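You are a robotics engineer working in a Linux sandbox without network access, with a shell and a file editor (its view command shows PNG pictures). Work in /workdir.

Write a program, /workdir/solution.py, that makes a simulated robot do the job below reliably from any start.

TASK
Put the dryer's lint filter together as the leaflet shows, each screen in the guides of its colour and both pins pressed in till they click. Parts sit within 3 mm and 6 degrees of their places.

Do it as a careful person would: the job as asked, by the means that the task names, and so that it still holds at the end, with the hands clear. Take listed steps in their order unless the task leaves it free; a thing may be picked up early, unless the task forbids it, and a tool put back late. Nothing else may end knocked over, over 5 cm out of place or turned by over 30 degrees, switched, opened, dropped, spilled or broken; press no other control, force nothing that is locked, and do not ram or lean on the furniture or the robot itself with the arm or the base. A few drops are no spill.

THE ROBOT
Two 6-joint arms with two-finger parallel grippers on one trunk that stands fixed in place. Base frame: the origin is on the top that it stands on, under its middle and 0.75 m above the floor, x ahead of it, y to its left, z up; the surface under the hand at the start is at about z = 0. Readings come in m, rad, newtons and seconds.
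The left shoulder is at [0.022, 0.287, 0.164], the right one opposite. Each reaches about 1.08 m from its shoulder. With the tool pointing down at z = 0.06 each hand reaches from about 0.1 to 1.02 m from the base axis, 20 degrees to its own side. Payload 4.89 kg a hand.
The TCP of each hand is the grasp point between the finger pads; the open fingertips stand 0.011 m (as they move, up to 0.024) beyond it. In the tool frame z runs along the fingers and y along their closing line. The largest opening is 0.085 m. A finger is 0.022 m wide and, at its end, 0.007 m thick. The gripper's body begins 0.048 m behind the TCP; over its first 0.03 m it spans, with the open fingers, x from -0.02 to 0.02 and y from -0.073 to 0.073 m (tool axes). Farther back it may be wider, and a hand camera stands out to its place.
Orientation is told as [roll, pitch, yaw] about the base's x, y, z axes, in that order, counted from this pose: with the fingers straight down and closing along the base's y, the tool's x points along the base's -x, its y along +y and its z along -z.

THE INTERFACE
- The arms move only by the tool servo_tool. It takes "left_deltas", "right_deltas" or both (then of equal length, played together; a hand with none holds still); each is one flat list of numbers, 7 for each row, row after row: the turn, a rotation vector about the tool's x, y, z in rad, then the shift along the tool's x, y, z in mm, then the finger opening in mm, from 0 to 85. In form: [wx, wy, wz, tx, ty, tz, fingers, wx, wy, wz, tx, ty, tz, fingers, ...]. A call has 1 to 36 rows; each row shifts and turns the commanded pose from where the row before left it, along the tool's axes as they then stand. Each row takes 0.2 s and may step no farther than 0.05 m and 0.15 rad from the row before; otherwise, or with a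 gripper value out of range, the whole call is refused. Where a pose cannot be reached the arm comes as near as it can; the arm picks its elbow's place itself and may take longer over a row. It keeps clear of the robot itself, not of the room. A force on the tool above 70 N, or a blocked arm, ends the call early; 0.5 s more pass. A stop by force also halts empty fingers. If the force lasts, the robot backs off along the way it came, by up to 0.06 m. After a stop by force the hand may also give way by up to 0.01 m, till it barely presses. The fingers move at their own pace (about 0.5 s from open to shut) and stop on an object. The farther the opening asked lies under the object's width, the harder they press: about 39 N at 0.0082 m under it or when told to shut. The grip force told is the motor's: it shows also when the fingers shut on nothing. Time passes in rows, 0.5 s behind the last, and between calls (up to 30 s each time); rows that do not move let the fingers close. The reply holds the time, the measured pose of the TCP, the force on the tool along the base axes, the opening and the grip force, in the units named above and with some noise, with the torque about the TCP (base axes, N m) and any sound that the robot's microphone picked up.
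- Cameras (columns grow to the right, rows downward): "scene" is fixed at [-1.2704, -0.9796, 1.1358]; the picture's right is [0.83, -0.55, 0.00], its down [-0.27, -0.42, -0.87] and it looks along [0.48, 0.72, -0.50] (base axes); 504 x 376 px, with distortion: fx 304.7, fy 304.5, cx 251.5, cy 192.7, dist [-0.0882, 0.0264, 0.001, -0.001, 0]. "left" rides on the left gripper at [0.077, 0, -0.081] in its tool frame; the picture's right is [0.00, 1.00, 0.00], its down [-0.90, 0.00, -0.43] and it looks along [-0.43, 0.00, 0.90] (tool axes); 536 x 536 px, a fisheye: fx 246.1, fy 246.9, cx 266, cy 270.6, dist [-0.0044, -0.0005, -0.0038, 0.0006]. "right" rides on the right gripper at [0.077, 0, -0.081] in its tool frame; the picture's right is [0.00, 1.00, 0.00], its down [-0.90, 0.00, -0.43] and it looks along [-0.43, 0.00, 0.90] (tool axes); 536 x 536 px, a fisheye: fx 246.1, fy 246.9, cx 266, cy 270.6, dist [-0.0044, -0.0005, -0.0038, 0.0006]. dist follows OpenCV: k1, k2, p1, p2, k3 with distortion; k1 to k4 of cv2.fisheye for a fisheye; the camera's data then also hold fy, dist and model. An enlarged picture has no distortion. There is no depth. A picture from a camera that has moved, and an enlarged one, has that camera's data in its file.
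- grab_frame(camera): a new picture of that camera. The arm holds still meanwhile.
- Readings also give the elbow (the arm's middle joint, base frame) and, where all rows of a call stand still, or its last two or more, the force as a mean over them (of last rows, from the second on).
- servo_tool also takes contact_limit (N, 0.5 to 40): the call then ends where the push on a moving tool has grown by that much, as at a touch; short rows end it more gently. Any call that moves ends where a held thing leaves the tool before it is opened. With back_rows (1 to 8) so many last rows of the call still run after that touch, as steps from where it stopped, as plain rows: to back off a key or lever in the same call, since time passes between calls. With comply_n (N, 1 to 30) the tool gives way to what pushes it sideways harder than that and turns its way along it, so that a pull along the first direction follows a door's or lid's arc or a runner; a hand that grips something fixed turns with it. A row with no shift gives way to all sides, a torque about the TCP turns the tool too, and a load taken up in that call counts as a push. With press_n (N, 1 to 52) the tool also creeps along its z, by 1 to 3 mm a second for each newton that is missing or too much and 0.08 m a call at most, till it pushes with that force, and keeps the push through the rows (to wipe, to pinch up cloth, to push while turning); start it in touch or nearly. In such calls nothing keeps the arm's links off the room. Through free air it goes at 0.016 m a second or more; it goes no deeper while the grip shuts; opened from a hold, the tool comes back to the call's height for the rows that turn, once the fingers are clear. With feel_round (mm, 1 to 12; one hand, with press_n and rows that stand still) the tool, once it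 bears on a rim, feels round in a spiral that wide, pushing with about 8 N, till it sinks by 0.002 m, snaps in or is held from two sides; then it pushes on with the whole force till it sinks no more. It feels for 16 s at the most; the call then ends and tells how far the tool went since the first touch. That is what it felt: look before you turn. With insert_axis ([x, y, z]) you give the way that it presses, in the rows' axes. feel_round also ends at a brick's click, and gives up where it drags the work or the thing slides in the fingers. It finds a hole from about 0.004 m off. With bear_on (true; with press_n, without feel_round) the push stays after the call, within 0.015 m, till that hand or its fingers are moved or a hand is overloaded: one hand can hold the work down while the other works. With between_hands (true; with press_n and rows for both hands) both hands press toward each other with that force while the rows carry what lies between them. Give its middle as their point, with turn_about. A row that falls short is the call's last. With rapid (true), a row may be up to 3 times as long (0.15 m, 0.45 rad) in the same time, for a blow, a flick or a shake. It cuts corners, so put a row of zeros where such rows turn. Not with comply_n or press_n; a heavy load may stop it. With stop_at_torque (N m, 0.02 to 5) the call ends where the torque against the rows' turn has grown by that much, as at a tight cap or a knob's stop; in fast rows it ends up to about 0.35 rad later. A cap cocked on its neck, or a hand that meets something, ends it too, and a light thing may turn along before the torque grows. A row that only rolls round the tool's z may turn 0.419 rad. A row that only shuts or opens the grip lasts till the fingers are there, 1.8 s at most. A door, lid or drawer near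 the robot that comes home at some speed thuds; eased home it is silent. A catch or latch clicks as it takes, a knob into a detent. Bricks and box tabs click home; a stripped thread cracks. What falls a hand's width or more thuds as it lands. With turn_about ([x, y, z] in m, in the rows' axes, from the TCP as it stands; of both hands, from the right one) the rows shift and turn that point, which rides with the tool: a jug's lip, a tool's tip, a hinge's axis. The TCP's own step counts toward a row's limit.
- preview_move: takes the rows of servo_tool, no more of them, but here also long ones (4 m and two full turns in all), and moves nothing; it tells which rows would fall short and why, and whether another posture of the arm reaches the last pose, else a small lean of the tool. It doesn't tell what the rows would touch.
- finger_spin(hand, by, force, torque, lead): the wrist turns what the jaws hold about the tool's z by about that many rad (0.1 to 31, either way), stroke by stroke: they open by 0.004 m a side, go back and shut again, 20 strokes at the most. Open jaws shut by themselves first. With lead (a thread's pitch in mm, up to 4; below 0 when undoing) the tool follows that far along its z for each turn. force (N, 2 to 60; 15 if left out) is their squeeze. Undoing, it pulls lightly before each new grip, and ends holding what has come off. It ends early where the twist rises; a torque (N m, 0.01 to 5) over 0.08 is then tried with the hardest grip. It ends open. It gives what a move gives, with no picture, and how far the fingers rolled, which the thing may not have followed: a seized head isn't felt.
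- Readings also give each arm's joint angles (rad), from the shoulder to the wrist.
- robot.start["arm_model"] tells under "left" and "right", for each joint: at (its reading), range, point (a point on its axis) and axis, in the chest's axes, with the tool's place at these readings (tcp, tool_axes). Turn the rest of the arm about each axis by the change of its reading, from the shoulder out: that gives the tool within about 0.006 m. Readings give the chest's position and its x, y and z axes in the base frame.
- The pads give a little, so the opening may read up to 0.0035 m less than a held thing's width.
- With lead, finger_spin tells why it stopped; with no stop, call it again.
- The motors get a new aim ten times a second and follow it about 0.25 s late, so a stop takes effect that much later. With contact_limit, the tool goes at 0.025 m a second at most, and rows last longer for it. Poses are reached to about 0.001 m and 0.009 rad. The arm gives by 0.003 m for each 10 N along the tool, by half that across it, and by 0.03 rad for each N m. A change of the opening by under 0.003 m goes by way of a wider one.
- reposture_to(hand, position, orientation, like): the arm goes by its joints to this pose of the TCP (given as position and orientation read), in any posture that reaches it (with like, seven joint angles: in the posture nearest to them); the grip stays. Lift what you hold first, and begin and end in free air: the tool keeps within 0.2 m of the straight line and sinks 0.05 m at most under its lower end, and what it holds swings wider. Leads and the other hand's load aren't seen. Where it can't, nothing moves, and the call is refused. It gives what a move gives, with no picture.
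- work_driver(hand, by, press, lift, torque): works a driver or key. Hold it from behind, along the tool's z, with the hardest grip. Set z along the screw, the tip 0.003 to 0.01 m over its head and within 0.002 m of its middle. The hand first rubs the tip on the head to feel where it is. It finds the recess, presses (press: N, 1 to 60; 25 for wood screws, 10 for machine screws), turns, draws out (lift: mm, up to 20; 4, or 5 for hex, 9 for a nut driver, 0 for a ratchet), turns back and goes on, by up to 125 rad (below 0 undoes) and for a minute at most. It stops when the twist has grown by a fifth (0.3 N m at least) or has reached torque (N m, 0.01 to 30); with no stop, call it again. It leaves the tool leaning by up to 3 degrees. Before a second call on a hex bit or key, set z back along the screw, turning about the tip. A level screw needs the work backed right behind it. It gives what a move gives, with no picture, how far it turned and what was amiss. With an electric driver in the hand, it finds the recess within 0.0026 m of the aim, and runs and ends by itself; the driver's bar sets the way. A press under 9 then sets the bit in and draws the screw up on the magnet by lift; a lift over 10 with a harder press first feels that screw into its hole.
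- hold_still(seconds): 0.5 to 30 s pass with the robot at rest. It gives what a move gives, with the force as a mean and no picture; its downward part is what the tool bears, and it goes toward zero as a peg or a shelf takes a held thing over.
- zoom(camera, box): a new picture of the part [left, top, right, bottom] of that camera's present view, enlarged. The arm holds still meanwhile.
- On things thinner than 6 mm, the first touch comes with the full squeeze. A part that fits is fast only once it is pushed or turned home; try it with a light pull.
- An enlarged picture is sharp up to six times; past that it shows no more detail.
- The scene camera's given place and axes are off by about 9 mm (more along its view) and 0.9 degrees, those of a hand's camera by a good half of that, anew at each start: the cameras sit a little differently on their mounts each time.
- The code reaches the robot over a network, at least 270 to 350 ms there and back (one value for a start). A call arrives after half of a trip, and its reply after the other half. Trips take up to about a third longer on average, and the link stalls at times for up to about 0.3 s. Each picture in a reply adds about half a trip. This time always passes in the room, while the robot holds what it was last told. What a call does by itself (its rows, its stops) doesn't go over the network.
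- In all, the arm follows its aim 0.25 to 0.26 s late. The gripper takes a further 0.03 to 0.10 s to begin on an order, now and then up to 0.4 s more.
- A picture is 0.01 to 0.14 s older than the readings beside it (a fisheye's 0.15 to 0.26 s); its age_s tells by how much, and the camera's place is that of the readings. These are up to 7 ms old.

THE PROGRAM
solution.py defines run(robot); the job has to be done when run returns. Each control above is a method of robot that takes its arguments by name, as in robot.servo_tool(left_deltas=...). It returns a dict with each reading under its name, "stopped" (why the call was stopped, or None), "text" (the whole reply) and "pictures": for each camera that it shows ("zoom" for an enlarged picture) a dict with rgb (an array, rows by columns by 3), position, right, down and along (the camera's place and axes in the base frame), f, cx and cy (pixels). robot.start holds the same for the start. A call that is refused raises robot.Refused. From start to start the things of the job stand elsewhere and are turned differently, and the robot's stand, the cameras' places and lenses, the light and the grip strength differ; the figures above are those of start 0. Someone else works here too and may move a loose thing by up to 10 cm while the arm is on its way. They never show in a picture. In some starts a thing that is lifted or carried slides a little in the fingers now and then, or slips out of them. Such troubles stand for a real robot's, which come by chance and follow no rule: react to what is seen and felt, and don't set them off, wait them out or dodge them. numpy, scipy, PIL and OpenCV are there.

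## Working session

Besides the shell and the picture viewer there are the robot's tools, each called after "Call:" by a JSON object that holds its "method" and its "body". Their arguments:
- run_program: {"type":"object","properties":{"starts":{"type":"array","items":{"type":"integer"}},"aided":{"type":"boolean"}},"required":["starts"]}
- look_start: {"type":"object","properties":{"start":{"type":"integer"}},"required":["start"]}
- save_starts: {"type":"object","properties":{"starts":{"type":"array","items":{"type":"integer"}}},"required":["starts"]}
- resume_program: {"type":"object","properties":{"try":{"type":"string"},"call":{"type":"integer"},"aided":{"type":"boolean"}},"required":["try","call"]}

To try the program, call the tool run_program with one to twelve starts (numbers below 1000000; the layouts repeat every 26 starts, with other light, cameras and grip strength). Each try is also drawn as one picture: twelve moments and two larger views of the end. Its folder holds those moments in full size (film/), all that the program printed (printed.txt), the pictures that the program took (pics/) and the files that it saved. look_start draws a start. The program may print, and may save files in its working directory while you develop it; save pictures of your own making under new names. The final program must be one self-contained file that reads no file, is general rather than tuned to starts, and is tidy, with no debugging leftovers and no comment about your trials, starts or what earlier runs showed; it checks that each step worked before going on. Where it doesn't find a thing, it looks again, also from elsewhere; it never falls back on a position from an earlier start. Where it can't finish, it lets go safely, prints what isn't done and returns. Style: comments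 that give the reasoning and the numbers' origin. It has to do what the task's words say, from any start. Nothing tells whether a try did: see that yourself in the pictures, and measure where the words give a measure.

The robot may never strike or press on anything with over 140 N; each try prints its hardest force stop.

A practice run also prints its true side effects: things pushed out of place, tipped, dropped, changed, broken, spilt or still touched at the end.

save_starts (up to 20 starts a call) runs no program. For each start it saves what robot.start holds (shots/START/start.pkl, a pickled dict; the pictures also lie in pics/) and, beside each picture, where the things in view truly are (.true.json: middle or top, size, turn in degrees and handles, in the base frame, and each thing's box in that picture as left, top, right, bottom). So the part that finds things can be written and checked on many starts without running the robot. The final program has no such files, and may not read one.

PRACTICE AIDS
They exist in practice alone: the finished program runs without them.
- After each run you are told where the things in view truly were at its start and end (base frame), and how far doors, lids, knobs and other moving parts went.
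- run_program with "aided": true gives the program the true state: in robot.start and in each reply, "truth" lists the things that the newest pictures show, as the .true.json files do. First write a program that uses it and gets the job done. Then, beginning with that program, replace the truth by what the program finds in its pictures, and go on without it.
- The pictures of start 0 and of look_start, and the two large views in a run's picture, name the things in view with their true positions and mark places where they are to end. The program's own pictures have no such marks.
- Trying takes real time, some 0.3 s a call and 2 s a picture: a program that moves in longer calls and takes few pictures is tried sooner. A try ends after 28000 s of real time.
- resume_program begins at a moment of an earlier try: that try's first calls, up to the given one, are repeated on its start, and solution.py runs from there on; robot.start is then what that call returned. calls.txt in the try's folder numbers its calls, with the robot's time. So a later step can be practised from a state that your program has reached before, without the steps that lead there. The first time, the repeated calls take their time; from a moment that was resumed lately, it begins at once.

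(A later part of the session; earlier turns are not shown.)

```bash
cd /workdir; cat src/c_view.py
```

```text
# ---------------------------------------------------------------- pictures

# Added to brightness before contrasts are taken, so that the grain of dark places isn't an edge.
DARK = 12


class View:
    """One picture with the camera's pose. mount is the correction of the camera's told pose."""

    def __init__(self, picture, mount, opening=None):
        self.picture, self.mount = picture, mount
        self.rgb = np.asarray(picture["rgb"], np.float32)
        axes = np.array([picture["right"], picture["down"], picture["along"]], float).T
        self.told = pose(picture["position"], turn(turn_of(axes)))
        self.tool = self.told @ inv(CAMERA)
        self.fingers = None if opening is None else gripper(round(opening, 3))
        self.focal = np.array([picture["f"], picture.get("fy", picture["f"])], float)
        self.centre = np.array([picture["cx"], picture["cy"]], float)
        self.fisheye = picture.get("model") == "fisheye"
        self._layers, self._nearest = {}, {}

    @property
    def camera(self):
        return self.told @ self.mount

    @property
    def eye(self):
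        return self.camera[:3, 3]

    def project(self, points):
        local = carry(inv(self.camera), points)
        if not self.fisheye:
            return local[..., :2] / np.maximum(local[..., 2:], 1e-4) * self.focal + self.centre
        off_axis = np.linalg.norm(local[..., :2], axis=-1, keepdims=True) + 1e-12
        angle = np.arctan2(off_axis, local[..., 2:])
        angle = angle * np.polyval(np.r_[self.picture["dist"][::-1], 1], np.minimum(angle, 1.5) ** 2)
        return local[..., :2] / off_axis * angle * self.focal + self.centre

    def ray(self, pixels):
        plane = (np.asarray(pixels, float) - self.centre) / self.focal
        if self.fisheye:
            bent = np.linalg.norm(plane, axis=-1, keepdims=True) + 1e-12
            plane = plane / bent * np.tan(bent / np.polyval(np.r_[self.picture["dist"][::-1], 1], bent ** 2))
        return unit(np.concatenate([plane, np.ones_like(plane[..., :1])], -1)) @ self.camera[:3, :3].T

    def on_level(self, pixel, z):
        ray = self.ray(pixel)
        return self.eye + ray * (z - self.eye[2]) / min(ray[2], -1e-3)

    def in_frame(self, pixels, border=4):
        size = np.array(self.rgb.shape[1::-1])
        inside = np.all((pixels > border) & (pixels < size - 1 - border), axis=-1)
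        if self.fisheye:
            inside &= np.linalg.norm(pixels - size / 2, axis=-1) < size[0] / 2 - border
        return inside

    def shows(self, points, others=()):
        """Which points are in the frame and hidden neither by the fingers nor by (shape, pose) in others."""
        seen = self.in_frame(self.project(points))
        if self.fingers is not None:
            others = [*others, (self.fingers, self.tool)]
        for shape, frame in others:
            back = inv(frame)
            seen &= ~shape.hides(carry(back, points), carry(back, self.eye), 0.8 * MM)
        return seen

    def layer(self, colour=None):
        """The picture with its grain smoothed, or each pixel's likeness to a colour."""
        if colour not in self._layers:
            smooth = cv2.GaussianBlur(self.rgb, (0, 0), 0.8)
            if colour == "black":
                smooth = -np.log(smooth[..., :2].mean(2) + DARK)
            elif colour:
                smooth = likeness(smooth, colour)
            self._layers[colour] = smooth
        return self._layers[colour]

    def way_to(self, colour, points):
        """For each point, the shortest step that puts it on the colour in this picture."""
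        if colour not in self._nearest:
            self._nearest[colour] = ndimage.distance_transform_edt(self.layer(colour) < 0.4, return_indices=True)
        distance, source = self._nearest[colour]
        pixels = np.clip(np.rint(self.project(points)), 0, len(distance) - 1).astype(int)
        at = pixels[..., 1], pixels[..., 0]
        ray, sight = self.ray(np.stack([source[1][at], source[0][at]], -1)), points - self.eye
        return (ray * np.sum(ray * sight, -1, keepdims=True) - sight) * (distance[at] > 0)[..., None]

    def sample(self, layer, pixels):
        flat = np.clip(pixels, -1e4, 1e4).astype(np.float32)
        return cv2.remap(layer, flat[..., 0], flat[..., 1], cv2.INTER_LINEAR, borderMode=cv2.BORDER_REPLICATE)


def likeness(rgb, colour):
    """0 to 1 for each pixel: how well its hue and saturation fit the colour."""
    # The counter is grey, so the pale pixels tell the camera's colour cast.
    some = rgb[::6, ::6].reshape(-1, 3)
    pale = some[(some.min(1) > 0.68 * some.max(1)) & (some.min(1) > 35) & (some.max(1) < 240)]
    if len(pale) > 100:
        rgb = rgb / np.median(pale / pale.mean(1, keepdims=True), axis=0)
    hue, saturation, value = cv2.split(cv2.cvtColor(rgb.astype(np.float32), cv2.COLOR_RGB2HSV))
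    middle, spread, least = COLOURS[colour]
    off = np.abs((hue - middle + 180) % 360 - 180)
    return (np.clip((spread - off) / 6 + 0.5, 0, 1) * np.clip((saturation - least) / 0.25 + 0.5, 0, 1)
            * np.clip((saturation * value - 4) / 6, 0, 1))


# ---------------------------------------------------------------- fitting shapes to pictures

# Slack for refine: a thing known to stand level at its height, and one that may lie anyhow.
LEVEL = (0.01, 0.01, 1e-6, 1e-5, 1e-5, 0.1)
LOOSE = (0.01, 0.01, 0.01, 0.15, 0.15, 0.15)
# Till the camera is calibrated, a level thing may seem to hover or lean a little.
NEARLY_LEVEL = (0.01, 0.01, 0.002, 0.01, 0.01, 0.1)


def match_edges(view, shape, frame, reach, others=()):
    """Look for each visible edge point of the shape within reach (m) across its edge.

    Gives the points, the directions searched, the offsets found (m), their weights (0: no edge
    there) and the size of a pixel at each point (m).
    """
    eye = carry(inv(frame), view.eye)
    points, across, _ = shape.outline(eye)
    # A coloured edge needs another colour behind it, so its line of sight is tested further on too.
    tested = eye + 2 * (points + across * 0.5 * MM - eye) if shape.colour else points
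    # The solids are shrunk by the edges' rounding so that an edge doesn't hide itself.
    free = ~shape.hides(tested, eye, -0.3 * shape.edges[:, 9].max() - 0.25 * MM)
    points, across = carry(frame, points[free]), across[free] @ frame[:3, :3].T
    seen = view.shows(points, others)
    points, across = points[seen], across[seen]
    if len(points) == 0:
        return points, across, np.zeros(0), np.zeros(0), np.zeros(0)
    along = np.cross(across, unit(view.eye - points))
    pixels = view.project(points)
    tangent = unit(view.project(points + along * 1e-4) - pixels)
    step = (view.project(points + across * 1e-4) - pixels) / 1e-4
    step -= tangent * np.sum(step * tangent, 1, keepdims=True)
    grain = 1 / np.linalg.norm(step, axis=1)
    span = np.clip(reach / grain, 2.0, 60.0)
    offsets = np.arange(-np.ceil(span.max()) - 3, np.ceil(span.max()) + 3.1, 0.5)
    line = pixels[:, None] + unit(step)[:, None] * offsets[:, None]

    def profile(colour):
        return sum(view.sample(view.layer(colour), line + k * tangent[:, None]) for k in (-1.5, 0, 1.5)) / 3

    shade = profile(None)
    shade /= shade.mean(1, keepdims=True) + DARK
    slope = np.sqrt(np.mean((shade[:, 3:-7] - shade[:, 7:-3]) ** 2, axis=2)) / 2
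    if shape.colour:
        # Of a coloured part only those steps count across which its colour fades outward.
        tint = profile(shape.colour)
        slope *= np.clip(3 * (tint[:, :-10] - tint[:, 10:]) - 0.2, 0, 1)
    offsets = offsets[5:-5]
    middle = slope[:, 1:-1]
    peaks = (middle >= slope[:, :-2]) & (middle > slope[:, 2:]) & (np.abs(offsets[1:-1]) <= span[:, None])
    faint = 0.012 if shape.colour is None else 0.025
    merit = peaks * middle / (middle + 4 * faint) * np.exp(-(offsets[1:-1] / span[:, None]) ** 2)
    best = merit.argmax(1) + 1
    before, top, after = (slope[np.arange(len(best)), best + k] for k in (-1, 0, 1))
    found = offsets[best] + 0.25 * np.clip((after - before) / (2 * top - before - after + 1e-9), -1, 1)
    weight = np.where(merit.max(1) > 0, np.clip(top / faint - 1, 0, 1), 0)
    return points, across, found * grain, weight, grain


def edge_equations(match, centre, reach):
    """Weighted linear equations for a step of the shape about centre, and which points already agree."""
    points, across, offset, weight, grain = match
    noise = np.hypot(0.5 * grain, 0.15 * MM)
    trust = np.sqrt(weight / (1 + (offset / np.maximum(0.5 * reach, 1.5 * noise)) ** 2)) / noise
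    rows = np.c_[across, np.cross(points - centre, across)] * trust[:, None]
    return rows, offset * trust, (weight > 0.3) & (np.abs(offset) < 3 * noise)


def refine(views, shape, frame, slack, reaches=(3, 2, 1.2, 0.8, 0.8), others=(), pivot=None):
    """Fit the shape's pose to the views. Gives it with the share of edge points that agree.

    slack is how far the pose may be expected to change: 3 shifts (m) along and 3 turns (rad) about
    the axes of pivot, or else the base's axes through the shape. reaches (mm) is the search width
    of each round.
    """
    pivot = pose(frame[:3, 3]) if pivot is None else pivot
    # Neighbouring edge points err together, so the prior counts as much as 16 of them.
    stiff = 4 / np.asarray(slack, float)
    start, change, agree = inv(pivot) @ frame, np.eye(4), np.zeros(1)
    for reach in np.array(reaches) * MM:
        parts = [edge_equations(match_edges(view, shape, frame, reach, others), (pivot @ change)[:3, 3], reach)
                 for view in views]
        rows, sides, agree = (np.concatenate(column) for column in zip(*parts))
        if len(agree) < 12:
            return frame, 0.0
        rows = np.vstack([rows @ np.kron(np.eye(2), pivot[:3, :3]), np.diag(stiff)])
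        change = nudged(change, np.linalg.lstsq(rows, np.r_[sides, stiff * gap(change, np.eye(4))], rcond=None)[0])
        frame = pivot @ change @ start
    return frame, float(agree.mean())


def track(view, shape, frame, slack, others):
    """Like refine, from several starts: the housing's many parallel edges can each pass for their neighbour."""
    fits = [refine([view], shape, frame, slack, (1.2, 0.8, 0.6, 0.6), others)]
    fits += [refine([view], shape, frame @ pose([x * MM, y * MM, 0]), slack, (4, 2.5, 1.5, 1, 0.6, 0.6), others)
             for x, y in ((0, 0), (3, 3), (-3, 3), (3, -3), (-3, -3))]
    return max(fits, key=lambda fit: fit[1])


def edge_field(rgb, faint):
    """Each pixel's edge as a complex number: up to 1 in size, at twice the angle of its slope.

    With the angle doubled, light-dark and dark-light agree, and clutter sums to nothing.
    """
    shade = np.log(rgb + DARK)
    slope = cv2.Sobel(shade, cv2.CV_32F, 1, 0) + 1j * cv2.Sobel(shade, cv2.CV_32F, 0, 1)
    return np.mean(slope ** 2, 2) / (np.mean(np.abs(slope) ** 2, 2) + faint ** 2)


def edge_support(view, points, directions, blur):
    """From -1 to 1 for each point: whether the picture has an edge there that runs along its direction."""
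    field = edge_field(cv2.GaussianBlur(view.layer(), (0, 0), blur), 0.2 * blur)
    pixels = view.project(points)
    tangent = unit(view.project(points + directions * MM) - pixels)
    columns, rows = np.moveaxis(np.clip(np.rint(pixels), 0, len(field) - 1).astype(int), -1, 0)
    return (field[rows, columns] * (tangent @ [-1j, -1]) ** 2).real * view.in_frame(pixels)


def distinct(frames, distance, count):
    """The first count frames that lie at least distance from those before them."""
    kept = []
    for frame in frames:
        if len(kept) < count and all(apart(frame, other) > distance for other in kept):
            kept.append(frame)
    return kept


def sweep(view, shape, z, top, centre, radius, cell=2 * MM, count=4):
    """Likeliest level poses (origin at height z) of a shape, by the edges on its level top (own frame)."""
    size = np.linalg.norm(shape.corners[:, :2], axis=1).max()
    half, kernel = int((radius + size) / cell) + 2, int(size / cell) + 2
    steps = np.arange(-half, half + 1) * cell
    grid = np.stack([*np.meshgrid(centre[0] + steps, centre[1] + steps), np.full((len(steps),) * 2, z + top)], -1)
    pixels = view.project(grid)
    blur = 0.4 * cell * view.focal[0] / max(view.eye[2] - z - top, 0.05)
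    field = edge_field(view.sample(cv2.GaussianBlur(view.layer(), (0, 0), blur), pixels), 0.25)
    field *= view.in_frame(pixels)
    field = np.dstack([field.real, field.imag]).astype(np.float32)
    point, first, second, _ = np.split(shape.edges, [3, 6, 9], axis=1)
    level = (np.abs(point[:, 2] - top) < 1.5 * MM) & ((first + second)[:, 2] > 0.5)
    places, normals = point[level] @ [1, 1j, 0] / cell, (first + second)[level] @ [1, 1j, 0]
    found = []
    for yaw in np.radians(np.arange(0, 180, 2.0)):
        spin = np.exp(1j * yaw)
        at, heading = places * spin + kernel * (1 + 1j), (normals * spin) ** 2
        pattern = np.zeros((2 * kernel + 1, 2 * kernel + 1, 2), np.float32)
        np.add.at(pattern, (np.rint(at.imag).astype(int), np.rint(at.real).astype(int)),
                  np.c_[heading.real, heading.imag])
        score = cv2.matchTemplate(field, pattern, cv2.TM_CCORR) / len(places)
        for _ in range(2):
            _, best, _, (column, row) = cv2.minMaxLoc(score)
            found.append((best, pose(grid[row + kernel, column + kernel] - EZ * top, turn(EZ * yaw))))
            cv2.circle(score, (column, row), int(0.03 / cell), -1, -1)
    return distinct([frame for _, frame in sorted(found, key=lambda item: -item[0])], 0.02, count)


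def find_leaflet(views, centre):
    """The pose of the leaflet, which faces the robot from behind centre, by a coarse and a fine search; or None."""
    ends = np.pad(np.array(LEAFLET_LINES) * MM, ((0, 0), (0, 0), (1, 0)))
    points = np.concatenate([np.linspace(*line, 7) for line in ends])
    directions = np.repeat(unit(ends[:, 1] - ends[:, 0]), 7, axis=0)
    best, found = 0, pose(centre + 0.22 * EX, LEAFLET_LEAN)
    for span, step, swing in ((0.26, 0.007, 0.15), (0.008, 0.002, 0.03)):
        steps = np.arange(-span, span + MM, step)
        places = found[:3, 3] + np.array(list(itertools.product(steps, steps, [0])))
        for rotation in turn(EZ * np.linspace(-swing, swing, 7)[:, None]) @ found[:3, :3]:
            support = np.mean([edge_support(view, places[:, None] + points @ rotation.T, directions @ rotation.T, 1)
                               for view in views], axis=(0, 2))
            if support.max() > best:
                best, found = support.max(), pose(places[support.argmax()], rotation)
    dbg("leaflet", found, best)  # DBG
    return found if best > 0.15 else None


def coloured_places(views, colour, centre, radius):
    """Clouds of points low over the counter that have the colour in two views or more, the surest first.

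    Each comes with the three views that show it best.
    """
    steps = np.arange(-radius, radius, 0.005)
    grid = np.stack(np.meshgrid(centre[0] + steps, centre[1] + steps, np.arange(0.003, 0.09, 0.008)), -1)
    marks = []
    for view in views:
        pixels = view.project(grid.reshape(len(steps), -1, 3))
        marks.append(((view.sample(view.layer(colour), pixels) > 0.3) & view.in_frame(pixels)).reshape(grid.shape[:3]))
    votes = np.sum(marks, axis=0)
    labels, count = ndimage.label(ndimage.binary_dilation(votes >= 2, np.ones((2, 2, 3))))
    clouds = [(labels == label) & (votes >= 2) for label in range(1, count + 1)]
    clouds.sort(key=lambda cloud: -np.sum(4.0 ** np.minimum(votes[cloud], 3)))
    for cloud in clouds[:1 + len(views)]:
        if cloud.sum() > 15:
            support = [-np.sum(4.0 ** votes[cloud & mark]) for mark in marks]
            yield grid[cloud], [views[k] for k in np.argsort(support)[:3]]


def settle(views, shape, cloud, tries=192):
    """Rough poses at which a shape lies on its colour in all views.

    Many tries start in the cloud, on any face and at any heading. In each round the points of a try
    that fall beside the colour pull it toward the nearest pixel that has it. Half of the tries must
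    rest flat on the counter or a board. The best try of each kind is given.
    """
    random = np.random.default_rng(0)
    point, first, second, rounding = np.split(shape.edges[random.permutation(len(shape.edges))[:48]], [3, 6, 9], 1)
    marks = point - 0.4 * rounding * (first + second)
    places = cloud[random.integers(len(cloud), size=tries)]
    turns = (turn(EZ * random.uniform(0, 2 * np.pi, (tries, 1)))
             @ Rotation.create_group("O").as_matrix()[np.arange(tries) % 24])
    resting = np.arange(tries) < tries // 2
    kinds = np.abs(turns[:, 2]).argmax(1) + 3 * resting
    for reach in np.geomspace(0.03, 0.002, 16):
        arms = marks @ turns.transpose(0, 2, 1)
        lowest = arms[..., 2].min(1)
        places[:, 2] = np.clip(places[:, 2] + lowest, 0, np.where(resting, BOARD, 1)) - lowest
        damping = np.tile(np.r_[1, 1, 1, [np.mean(marks ** 2)] * 3] * 0.5, (tries, 1))
        damping[resting | (reach > 0.015), 3:5] = 1e3
        matrix, sides, misfit = damping[:, None] * np.eye(6), np.zeros((tries, 6, 1)), np.zeros(tries)
        for view in views:
            pull = view.way_to(shape.colour, places[:, None] + arms)
            size = np.linalg.norm(pull, axis=-1, keepdims=True)
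            rows = np.concatenate([unit(pull), np.cross(arms, unit(pull))], -1)
            trust = 1 / (1 + (size / reach) ** 2)
            matrix += rows.transpose(0, 2, 1) @ (rows * trust)
            sides += rows.transpose(0, 2, 1) @ (size * trust)
            misfit -= trust.mean((1, 2))
        step = np.linalg.solve(matrix, sides)[..., 0]
        places, turns = places + step[:, :3], turn(step[:, 3:]) @ turns
    return [pose(places[k], turns[k]) for k in (np.argmin(misfit + 100 * (kinds != kind)) for kind in range(6))]


def best_fit(views, shape, guesses, others=()):
    """The guess that fits the views best once refined, and its merit: the share of edges that agree."""
    found = [(None, 0.0)]
    for guess in guesses:
        frame, agree = refine(views, shape, guess, LOOSE, (8, 6, 4, 3, 2, 1.2, 0.8, 0.8), others)
        # Of poses that fit alike, one that rests on a face is the likelier.
        found.append((frame, agree - 0.15 * np.arccos(min(1, np.abs(frame[2, :3]).max()))))
    return max(found, key=lambda fit: fit[1])


# ---------------------------------------------------------------- the hand camera's mount

def rough_mount(view):
    """The camera's shift on its mount, by trying all within 16 mm (thrice the told error) on the pads."""
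    points, across, _ = PADS.outline(CAMERA[:3, 3])
    points, across = carry(view.tool, points), across @ view.tool[:3, :3].T
    steps = np.arange(-16, 16.1, 0.8) * MM
    shifts = np.array(list(itertools.product(steps, steps, steps[::2])))
    along = unit(np.cross(across, view.eye - points))
    support = [edge_support(view, points - (some @ view.told[:3, :3].T)[:, None], along, 2).sum(1)
               for some in np.array_split(shifts, 12)]
    return pose(shifts[np.argmax(np.concatenate(support))])


def fit_mount(mount, pad_views, housing_views):
    """Correct mount, which the views share, in place. housing_views pairs each view with a rough pose.

    The pads fix the camera's place on the hand, and the housing, standing level on the counter, its
    slant. The housing's place is left free in each view, since it may be moved between them.
    """
    frames = [view.tool for view in pad_views] + [frame for _, frame in housing_views]
    views = pad_views + [view for view, _ in housing_views]
    stiff = 4 / np.array([0.006] * 3 + [0.01] * 3)
    for reach in (3, 3, 2, 2, 1.5, 1.5, 1.2, 1, 1, 0.8, 0.8, 0.8):
        system = [np.c_[np.diag(stiff), stiff * gap(mount, np.eye(4))]]
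        for k, view in enumerate(views):
            shape, width = (PADS, 0.5 * reach * MM) if view in pad_views else (HOUSING, reach * MM)
            if shape is HOUSING:
                frames[k] = refine([view], shape, frames[k], LEVEL, [reach])[0]
            rows, sides, _ = edge_equations(match_edges(view, shape, frames[k], width), view.eye, width)
            block = np.c_[-rows @ np.kron(np.eye(2), view.told[:3, :3]), sides]
            if shape is HOUSING:
                free = rows[:, [0, 1, 5]]
                block -= free @ np.linalg.lstsq(free, block, rcond=None)[0]
            system.append(block)
        system = np.vstack(system)
        mount[:] = nudged(mount, np.linalg.lstsq(system[:, :6], system[:, 6], rcond=None)[0])
```

```bash
cd /workdir; cat src/d_arm.py src/e_scene.py
```

```text
# ---------------------------------------------------------------- an arm

class Trouble(Exception):
    """A step didn't work out; the caller looks again and tries anew."""


class Arm:
    """Kinematics of one arm and its moves, given as poses of the tool in the base frame."""

    def __init__(self, robot, side):
        self.robot, self.side, self.reply = robot, side, robot.start
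        self.asked = MAX_OPENING
        self.heard = ""
        self.tool = self.measured()
        model = robot.start["arm_model"][side]
        chest = pose(robot.start["chest position"], np.array(robot.start["chest axes"]).T)
        self.at, self.range = np.array(model["at"]), np.array(model["range"])
        self.points = carry(chest, np.array(model["point"]))
        self.axes = unit(np.array(model["axis"]) @ chest[:3, :3].T)
        self.home = chest @ pose(model["tcp"], turn(turn_of(np.array(model["tool_axes"]).T)))
        self.base = self.points[0] * [1, 1, 0]
        # The arms mirror each other: the first joint turns the right one to the left, and the reverse.
        self.mirror = np.sign(self.axes[0, 2])
        steps = np.diff(self.points[[1, 3, 4]], axis=0)
        self.upper, self.fore = np.linalg.norm(np.cross(steps, self.axes[1]), axis=1)
        self.offset = (self.points[5] - self.points[0]) @ self.axes[1]
        self.wrist = (self.points[6] - self.points[4]) @ self.axes[5] * -self.mirror
        self.length = (self.home[:3, 3] - self.points[5]) @ self.home[:3, 2]

    def read(self, name):
        return np.array(self.reply[f"{self.side}_{name}"])

    def measured(self):
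        return pose(self.read("position"), Rotation.from_euler("xyz", self.read("orientation")).as_matrix() @ DOWN)

    @property
    def opening(self):
        return float(self.read("opening"))

    def forward(self, joints):
        frame = np.eye(4)
        for point, axis, angle in zip(self.points, self.axes, joints - self.at):
            rotation = turn(axis * angle)
            frame = frame @ pose(point - rotation @ point, rotation)
        return frame @ self.home

    def solve(self, frame):
        """Joints for a tool pose (elbow up, wrist outward) with the places of the arm's outer joints, or None."""
        along = frame[:3, 2]
        hand = frame[:3, 3] - self.length * along
        out = hand - self.points[0]
        radius = np.hypot(out[0], out[1])
        if radius < 1.15 * abs(self.offset):
            return None
        heading = np.arctan2(out[1], out[0]) - np.arcsin(self.offset / radius)
        ahead, across = turn(EZ * heading)[:, :2].T
        link = unit(np.cross(along, across))
        wrist = hand - self.wrist * link
        far, high = (wrist - self.points[0]) @ ahead, wrist[2] - self.points[1, 2]
        bend = (far ** 2 + high ** 2 - self.upper ** 2 - self.fore ** 2) / (2 * self.upper * self.fore)
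        # Near a straight elbow or a wrist in line with it, small moves need fast joints.
        if abs(bend) > 0.975 or abs(along @ across) > 0.9:
            return None
        elbow = np.arccos(bend)
        shoulder = np.arctan2(far, high) - np.arctan2(self.fore * np.sin(elbow), self.upper + self.fore * bend)
        joints = np.array([self.mirror * wrap(heading), shoulder, 0, elbow,
                           shoulder + elbow + np.arctan2(link[2], link @ ahead),
                           np.arccos(self.mirror * along @ across),
                           -self.mirror * np.arctan2(-link @ frame[:3, 1], -link @ frame[:3, 0])])
        margin = np.minimum(0.1, np.ptp(self.range, axis=1) / 2)
        if np.any(joints < self.range[:, 0] + margin) or np.any(joints > self.range[:, 1] - margin):
            return None
        return joints, np.array([hand, wrist, wrist - 1.1 * self.offset * across])

    def route(self, goal, lift, centre, lane):
        """Poses to goal: up, across and down, with the last joint in its range.

        lift raises a pose to a safe height. The hand turns about centre (tool frame), so that a load
        sweeps as little as it can. For a long move or a turn it first draws back to x = lane.
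        """
        ends = [lift(self.tool), lift(goal)]
        solved = [self.solve(frame) for frame in ends]
        if solved[1] is None:
            return None
        first = self.read("joint angles") if solved[0] is None else solved[0][0]
        last = solved[1][0]
        hand = -self.length * EZ
        nearest = min(0.25, *(np.linalg.norm((carry(frame, hand) - self.base)[:2]) for frame in ends))

        def off_foot(frame):
            out = (carry(frame, hand) - self.base) * [1, 1, 0]
            return lift(shifted(frame, out * max(0, nearest / np.linalg.norm(out) - 1)))

        turns = ends
        if apart(*ends) > 0.13 or askew(*ends) > 0.6:
            turns = [shifted(frame, EX * min(0, lane - carry(frame, centre)[0])) for frame in ends]
        places = [carry(frame, centre) for frame in turns]
        count = int(max(apart(*turns) / 0.15, np.abs(last - first).max() / 0.5)) + 1
        between = []
        for share in np.arange(1, count) / count:
            rotation = self.forward(first + share * (last - first))[:3, :3]
            between.append(pose(places[0] + share * (places[1] - places[0]) - rotation @ centre, rotation))
        return [ends[0], *map(off_foot, [turns[0], *between, turns[1]]), ends[1], goal]

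    def _rows(self, poses, step, twist):
        rows, frame = [], self.tool
        for goal in poses:
            shift, spin = goal[:3, 3] - frame[:3, 3], turn_of(inv(frame) @ goal)
            count = int(np.ceil(max(np.linalg.norm(shift) / step, np.linalg.norm(spin) / twist) - 1e-6))
            for k in range(count):
                axes = frame[:3, :3] @ turn(spin * k / count)
                rows.append([*spin / count, *axes.T @ shift / count / MM, self.asked / MM])
            frame = goal
        return rows

    def _deltas(self, rows):
        return {f"{self.side}_deltas": [float(value) for row in rows for value in row]}

    def _servo(self, rows, **options):
        for first in range(0, len(rows), MAX_ROWS):
            self.reply = self.robot.servo_tool(**self._deltas(rows[first:first + MAX_ROWS]), **options)
            self.heard += self.reply["text"]
            dbg_reply(self)  # DBG
            if self.reply["stopped"]:
                break
        # Each move starts from the reading, and so makes up for what the last one was off.
        self.tool = self.measured()
        return self.reply["stopped"]

    def reaches(self, poses):
        """Whether the arm can follow these poses from where it is, by the robot's own check."""
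        if poses is None or any(self.solve(frame) is None for frame in poses[1:]):
            return False
        rows = self._rows(poses, 1.0, 1.5)
        try:
            return not rows or "fall short" not in self.robot.preview_move(**self._deltas(rows[:MAX_ROWS]))["text"]
        except self.robot.Refused:
            return False

    def move(self, poses, step=0.035, twist=0.14, rest=1, **options):
        """Follow the poses at step metres and twist radians a row. Gives why it was stopped, or None."""
        rows, still = self._rows(poses, step, twist), [0] * 6 + [self.asked / MM]
        return self._servo(rows + [still] * (rest if rows else max(rest, 1)), **options)

    def feel(self, poses, step, force=TOUCH):
        """Go from pose to pose, with a new reading at each, till something is touched. True if it is."""
        return any(self.move([goal], step, contact_limit=force) for goal in poses)

    def shift(self, by, step=0.01, **options):
        return self.move([shifted(self.tool, by)], step, **options)

    def grip(self, opening, pace=1.0):
        """Ask for an opening, at pace metres a row."""
        count = max(1, int(np.ceil(abs(opening - self.asked) / pace)))
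        ramp = np.linspace(self.asked, opening, count + 1)[1:]
        self.asked = opening
        return self._servo([[0] * 6 + [width / MM] for width in [*ramp, opening]])

    def park(self):
        """Swing round to behind the robot, by the side that the hand is on.

        The hand starts in free air, but furniture may stand close in front of it and hang above.
        So the arm first turns away as it is. Then it draws itself up, which keeps its links off
        the counter: soon on the way past the trunk, and little by little on the way round outside.
        """
        joints, swing = self.read("joint angles"), np.eye(7)[0]
        inward = abs(self.tool[1, 3]) < abs(self.base[1])
        heading = turn(EZ * self.mirror * joints[0]) @ EX
        if heading @ (self.tool[:3, 3] - self.base) > 0:
            lean, bend, early, behind = -0.05, 0.65 if joints[5] > 0 else 0.85, 0.35, 2.2 if inward else -2.7
        else:
            # The arm reaches backward over its own shoulder, and can't leave that posture on the way.
            lean, bend, early, behind = -0.5, 0.35, 0.0, joints[0] + (3.2 if inward else -1.7)
        upright = np.array([0, lean, 0, bend, joints[4] + lean + bend - joints[1] - joints[3], *joints[5:]])
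        stations = [joints, joints + swing * (early if inward else -early), upright + swing * behind]
        if inward:
            stations.insert(2, upright + swing * (joints[0] + early + 0.6))
        path = [step for pair in zip(stations, stations[1:]) for step in np.linspace(*pair, 11)[1:]]
        return self.move([self.forward(step) for step in path], step=0.045)


# ---------------------------------------------------------------- knowing where things are

# Long moves and turns keep this far ahead: a load sweeps 0.16 m round, and so clears both the trunk
# and what stands behind the parts.
LANE = 0.25
# The map of free room has 5 mm cells and spans 1.5 m each way from the trunk.
CELL, CELLS = 0.005, 600


def cells(points):
    return np.clip(np.rint(points[:, :2] / CELL) + CELLS // 2, 0, CELLS - 1).astype(np.int32)


class Scene:
    """What stands where, as the working hand's camera has seen it, and safe travel over it."""

    def __init__(self, robot, arm):
        self.robot, self.arm = robot, arm
        self.mount = np.eye(4)
        self.parts = leaflet()
        self.housing = None
        self.surveys = 0
        # For each cell, how far it lies from room that is known to be free of furniture.
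        self.unknown = np.full((CELLS, CELLS), CELL)
        self.held, self.in_hand = None, None

    # ---- the model

    def shell(self):
        """The housing as it shows from outside: with the seal and the cover once that is on."""
        return CLOSED if any(part.shape is COVER and part.placed for part in self.parts) else HOUSING

    def things(self, but=None):
        """(shape, pose) of all that is known to stand on the counter, but for one part or the shell."""
        shell = self.shell()
        known = [(part.shape, part.frame) for part in self.parts
                 if part.frame is not None and part not in (but, self.held)
                 and not (shell is CLOSED and part.placed and part.shape is not PIN)]
        return known + ([] if self.housing is None or but is shell else [(shell, self.housing)])

    def load(self, tool):
        return [(self.held.shape, tool @ self.in_hand)] if self.held else []

    def seat(self, part):
        return self.housing @ part.seat

    def move_housing(self, frame):
        for part in self.parts:
            if part.placed:
                part.frame = frame @ inv(self.housing) @ part.frame
        self.housing = frame

    def clearance(self, points, but=None):
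        """The least distance from the points to anything known, the robot's 100 mm trunk included; 40 mm at most."""
        nearest = min(0.04, np.linalg.norm(points[:, :2], axis=1).min() - 0.05)
        for shape, frame in self.things(but):
            local = (points - frame[:3, 3]) @ frame[:3, :3]
            near = np.all(np.abs(local) < shape.extent + nearest, axis=1)
            if near.any():
                nearest = min(nearest, shape.distance(local[near]).min())
        return nearest

    def mark_free(self):
        """No furniture stands between the parts and the robot, nor on the floor just behind the robot."""
        own = np.array([foot - back * EX for foot in (self.arm.base, np.zeros(3)) for back in (0, 0.3)])
        unknown = (self.unknown > 0).astype(np.uint8)
        for shape, frame in self.things():
            cv2.fillConvexPoly(unknown, cv2.convexHull(cells(np.vstack([own, carry(frame, shape.corners)]))), 0)
        self.unknown = ndimage.distance_transform_edt(unknown) * CELL

    def risk(self, points):
        """A cost for standing out of the free room. The first 60 mm are free: a hand must fit over any part."""
        columns, rows = cells(points).T
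        return max(0, self.unknown[rows, columns].max() - 0.06) / 0.025

    # ---- travel

    def lift(self, tool):
        """The pose raised till hand and load pass 18 mm over everything; screens stand 70 mm high."""
        points = [carry(tool, gripper(0.0).corners), carry(tool, gripper(MAX_OPENING).corners), carry(tool, BULK)]
        points += [carry(frame, shape.corners) for shape, frame in self.load(tool)]
        top = max([0.07] + [carry(frame, shape.corners)[:, 2].max() for shape, frame in self.things()])
        return shifted(tool, EZ * max(0, top + 0.018 - np.vstack(points)[:, 2].min()))

    def route(self, goal):
        """A safe way to the goal that the arm can follow, or None."""
        centre = self.in_hand[:3, 3] if self.held else np.zeros(3)
        # A hand that leans back toward the trunk may need a lane further out.
        for lane in (LANE, LANE + 0.08):
            route = self.arm.route(goal, self.lift, centre, lane)
            if self.arm.reaches(route):
                return route
        return None

    def travel(self, *goals):
        """Go to the first of the goals that can be reached."""
        route = next(filter(None, map(self.route, goals)), None)
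        if route is None:
            raise Trouble("the hand can't get there")
        stopped = self.arm.move(route, rest=2)
        if stopped or apart(self.arm.tool, route[-1]) > 0.01:
            raise Trouble(f"the hand didn't arrive ({stopped})")

    def upright(self, x, y=0.0, z=0.0, across=True):
        """The two upright poses of the hand at a place of the housing, the safer and nearer one first.

        The camera stands out across the housing, or else along it.
        """
        tools = [self.housing @ pose([x, y, z], turn(EZ * (yaw + across * np.pi / 2)) @ DOWN) for yaw in (0, np.pi)]
        return sorted(tools, key=lambda tool: askew(self.arm.tool, tool) + self.risk(carry(tool, BULK)))

    # ---- pictures

    def _view(self, picture):
        view = View(picture, self.mount, self.arm.opening)
        self.arm.tool = view.tool
        dbg_view(view)  # DBG
        return view

    def overview(self):
        return self._view(self.robot.grab_frame(camera=self.arm.side)["pictures"][self.arm.side])

    def close_up(self, points, margin=0.012):
        """An enlarged picture that holds the points, with margin (m) round them."""
        lens = View(self.robot.start["pictures"][self.arm.side], np.eye(4))
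        local = carry(inv(self.arm.tool @ CAMERA @ self.mount), points)
        depth = np.maximum(local[:, 2:], 0.02)
        plane = np.clip(np.vstack([(local[:, :2] + side) / depth for side in (-margin, margin)]), -1.6, 1.6)
        middle, half = (plane.min(0) + plane.max(0)) / 2, np.ptp(plane, axis=0).max() / 2
        # The enlarged picture spans the box's corners, which the fisheye draws in more than its sides.
        low, high, far = middle - half, middle + half, np.abs(middle) + half
        sides = [[low[0], far[1], 1], [far[0], low[1], 1], [high[0], far[1], 1], [far[0], high[1], 1]]
        pixels = lens.project(carry(lens.camera, np.array(sides)))[range(4), [0, 1, 0, 1]]
        first = np.clip(pixels[:2], 0, len(lens.rgb) - 41)
        box = [*first, *np.clip(pixels[2:], first + 40, len(lens.rgb) - 1)]
        return self._view(self.robot.zoom(camera=self.arm.side, box=[float(x) for x in box])["pictures"]["zoom"])

    # ---- finding

    def stations(self, round_number):
        """Places to look from, 0.3 m up in the middle of the reach, round the housing if it is known."""
        middle = self.robot.start[f"{self.arm.side}_position"][1] if self.housing is None else self.housing[1, 3]
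        pattern = [[(0.34, 0.0, 0.0), (0.36, -0.15, 0.0), (0.27, 0.19, 0.0)],
                   [(0.36, 0.17, 0.6), (0.22, 0.0, -0.6), (0.32, -0.17, -0.6)],
                   [(0.28, -0.2, 0.6), (0.4, 0.0, 0.0), (0.22, 0.2, -0.6)]][round_number % 3]
        return [pose([x, middle + y, 0.3], turn(EZ * yaw) @ DOWN) for x, y, yaw in pattern]

    def look_round(self, round_number):
        for station in self.stations(round_number):
            with contextlib.suppress(Trouble):
                self.travel(station)
                yield self.overview()

    def headed(self, view, frame):
        """The housing's pose turned so that its orange guides are at -x; as before if they don't show."""
        tops = np.array([[x + side, y, 52] for x in (-60, 60) for side in (-4.6, 4.6) for y in (-37, 37)]) * MM
        pixels = view.project(carry(frame, tops))[None]
        tint = (view.sample(view.layer("purple"), pixels) - view.sample(view.layer("orange"), pixels))[0]
        vote = tint @ np.sign(tops[:, 0]) + (0 if self.housing is None else 0.5 * frame[:3, 0] @ self.housing[:3, 0])
        if abs(vote) < 0.2:
            raise Trouble("the colours of the guides don't show")
        return frame if vote > 0 else frame @ pose(rotation=turn(EZ * np.pi))

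    def find_housing(self):
        """Search for the housing from above. The first time it also serves to calibrate the camera."""
        shape = self.shell()
        for round_number in range(2):
            for view in self.look_round(round_number):
                others = self.load(view.tool)
                fits = [refine([view], shape, guess, LEVEL, (6, 4, 3, 2), others)
                        for guess in sweep(view, shape, 0, 0.075 if shape is CLOSED else 0.052, view.eye, 0.3)]
                frame = max(fits, key=lambda fit: fit[1])[0]
                view = self.close_up(carry(frame, shape.corners))
                frame, agree = track(view, shape, frame, NEARLY_LEVEL, others)
                dbg("find_housing", frame, agree)  # DBG
                if agree > 0.65:
                    frame = self.headed(view, at_height(levelled(frame), 0))
                    if self.housing is not None:
                        return self.move_housing(frame)
                    if self.calibrate(frame):
                        return None
        raise Trouble("the housing wasn't found")

    def calibrate(self, frame):
        """Fit the camera's mount to the pads and to the housing, seen from near by with the hand turned.

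        False if the housing was moved away meanwhile.
        """
        pads, housings = [], []
        for yaw in (-0.8, 0.8):
            self.travel(*(pose(frame[:3, 3] + [x, 0, 0.15], turn(EZ * yaw) @ DOWN) for x in (0.02, 0.08)))
            view = self.close_up(carry(frame, HOUSING.corners))
            frame, agree = track(view, HOUSING, frame, NEARLY_LEVEL, [])
            if agree < 0.65:
                return False
            frame = at_height(levelled(frame), 0)
            housings.append((view, frame))
            pads.append(self.pad_view())
        fit_mount(self.mount, pads, housings)
        self.housing = track(view, HOUSING, frame, LEVEL, [])[0]
        dbg("mount", self.mount, [track(view, HOUSING, frame, LEVEL, []) for view, frame in housings])  # DBG
        return True

    def pad_view(self):
        return View(self.close_up(carry(self.arm.tool, PADS.edges[:, :3]), 0.011).picture, self.mount)

    def follow_housing(self, view):
        """Update the housing's pose from a close view. False if it isn't there any more."""
        shape = self.shell()
        found, agree = track(view, shape, self.housing, LEVEL, self.things(shape) + self.load(view.tool))
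        dbg("follow", gap(self.housing, found)[[0, 1, 5]] * 1e3, agree)  # DBG
        if agree > 0.65:
            self.move_housing(found)
        return agree > 0.65

    def candidates(self, part, views):
        """Where a part may be, the likeliest first, with the merit of each fit."""
        shape, others = part.shape, self.things(part)
        centre, radius = self.housing[:3, 3], 0.5
        if shape.colour in COLOURS:
            fits = [best_fit(some, shape, settle(some, shape, cloud), others)
                    for cloud, some in coloured_places(views, shape.colour, centre, radius)]
        else:
            # Seal and cover lie on their board, or else on the counter or on the housing.
            top, levels = (0.003, (0.023, 0.003, 0.06)) if shape is SEAL else (0.029, (BOARD, 0.055))
            views = views[-3:]
            fits = [best_fit(views, shape, [guess], others) for z in levels[:1 if self.surveys == 1 else None]
                    for guess in sweep(views[self.surveys % len(views)], shape, z, top, centre, radius)]
        # Real parts score 0.6 and more; toys, guides and the leaflet's drawings less than 0.4.
        return [(frame, merit) for frame, merit in sorted(fits, key=lambda fit: -fit[1])
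                if merit > 0.45 and not self.taken(part, frame)]

    def taken(self, part, frame):
        """Whether a fit has only caught something already known that looks alike: a twin, or an oblong."""
        oblongs = (HOUSING, SEAL, COVER)
        for shape, other in self.things(part):
            if shape is part.shape and apart(frame, other) < 0.018:
                return True
            if shape in oblongs and part.shape is COVER and apart(frame, other) < 0.06 and frame[2, 3] < 0.035:
                return True
        return False

    def survey(self):
        """Look over the whole counter, from more and more places till all loose parts are found."""
        loose, views = [part for part in self.parts if not part.placed], []
        for part in loose:
            part.frame = None
        for _ in range(3):
            views += self.look_round(self.surveys)
            self.surveys += 1
            for shape, alike in itertools.groupby(loose, key=lambda part: part.shape):
                alike = list(alike)
                if len(views) > 1 and alike[-1].frame is None:
                    found = self.candidates(alike[0], views)
                    frames = distinct([frame for frame, _ in found], 0.018, len(alike))
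                    frames.sort(key=lambda frame: apart(frame, self.seat(alike[0])))
                    for part, frame in zip(alike, frames):
                        part.frame = rested(shape, frame)
                    dbg("survey", alike[0].name, [(frame, merit) for frame, merit in found])  # DBG
            if all(part.frame is not None for part in loose):
                break
        self.mark_free()

    def begin(self):
        # The hand may start behind the top of the leaflet, which stands 0.27 m high.
        self.arm.move([at_height(self.arm.tool, 0.36)], 0.02)
        self.travel(*self.stations(0))
        self.mount[:] = rough_mount(self.pad_view())
        self.find_housing()


def levelled(frame):
    """The frame with its most upright axis set plumb."""
    axis = np.abs(frame[2, :3]).argmax()
    up = frame[:3, axis] * np.sign(frame[2, axis])
    return nudged(frame, np.r_[0, 0, 0, unit(np.cross(up, EZ)) * np.arccos(min(1, up[2]))])


def rested(shape, frame):
    """A fitted pose, levelled if its tilt is mere noise. A pin on its 8 mm tip can't lean at all."""
    tilt = np.linalg.norm(gap(frame, levelled(frame))[3:])
    if tilt < np.radians(30 if shape is PIN and abs(frame[2, 2]) > 0.8 else 2.5):
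        frame = levelled(frame)
    if shape is PIN and abs(frame[2, 2]) < 0.8:
        across = unit(np.cross(frame[:3, 2], EZ))
        frame = pose(frame[:3, 3], np.c_[np.cross(across, frame[:3, 2]), across, frame[:3, 2]])
    return frame
```

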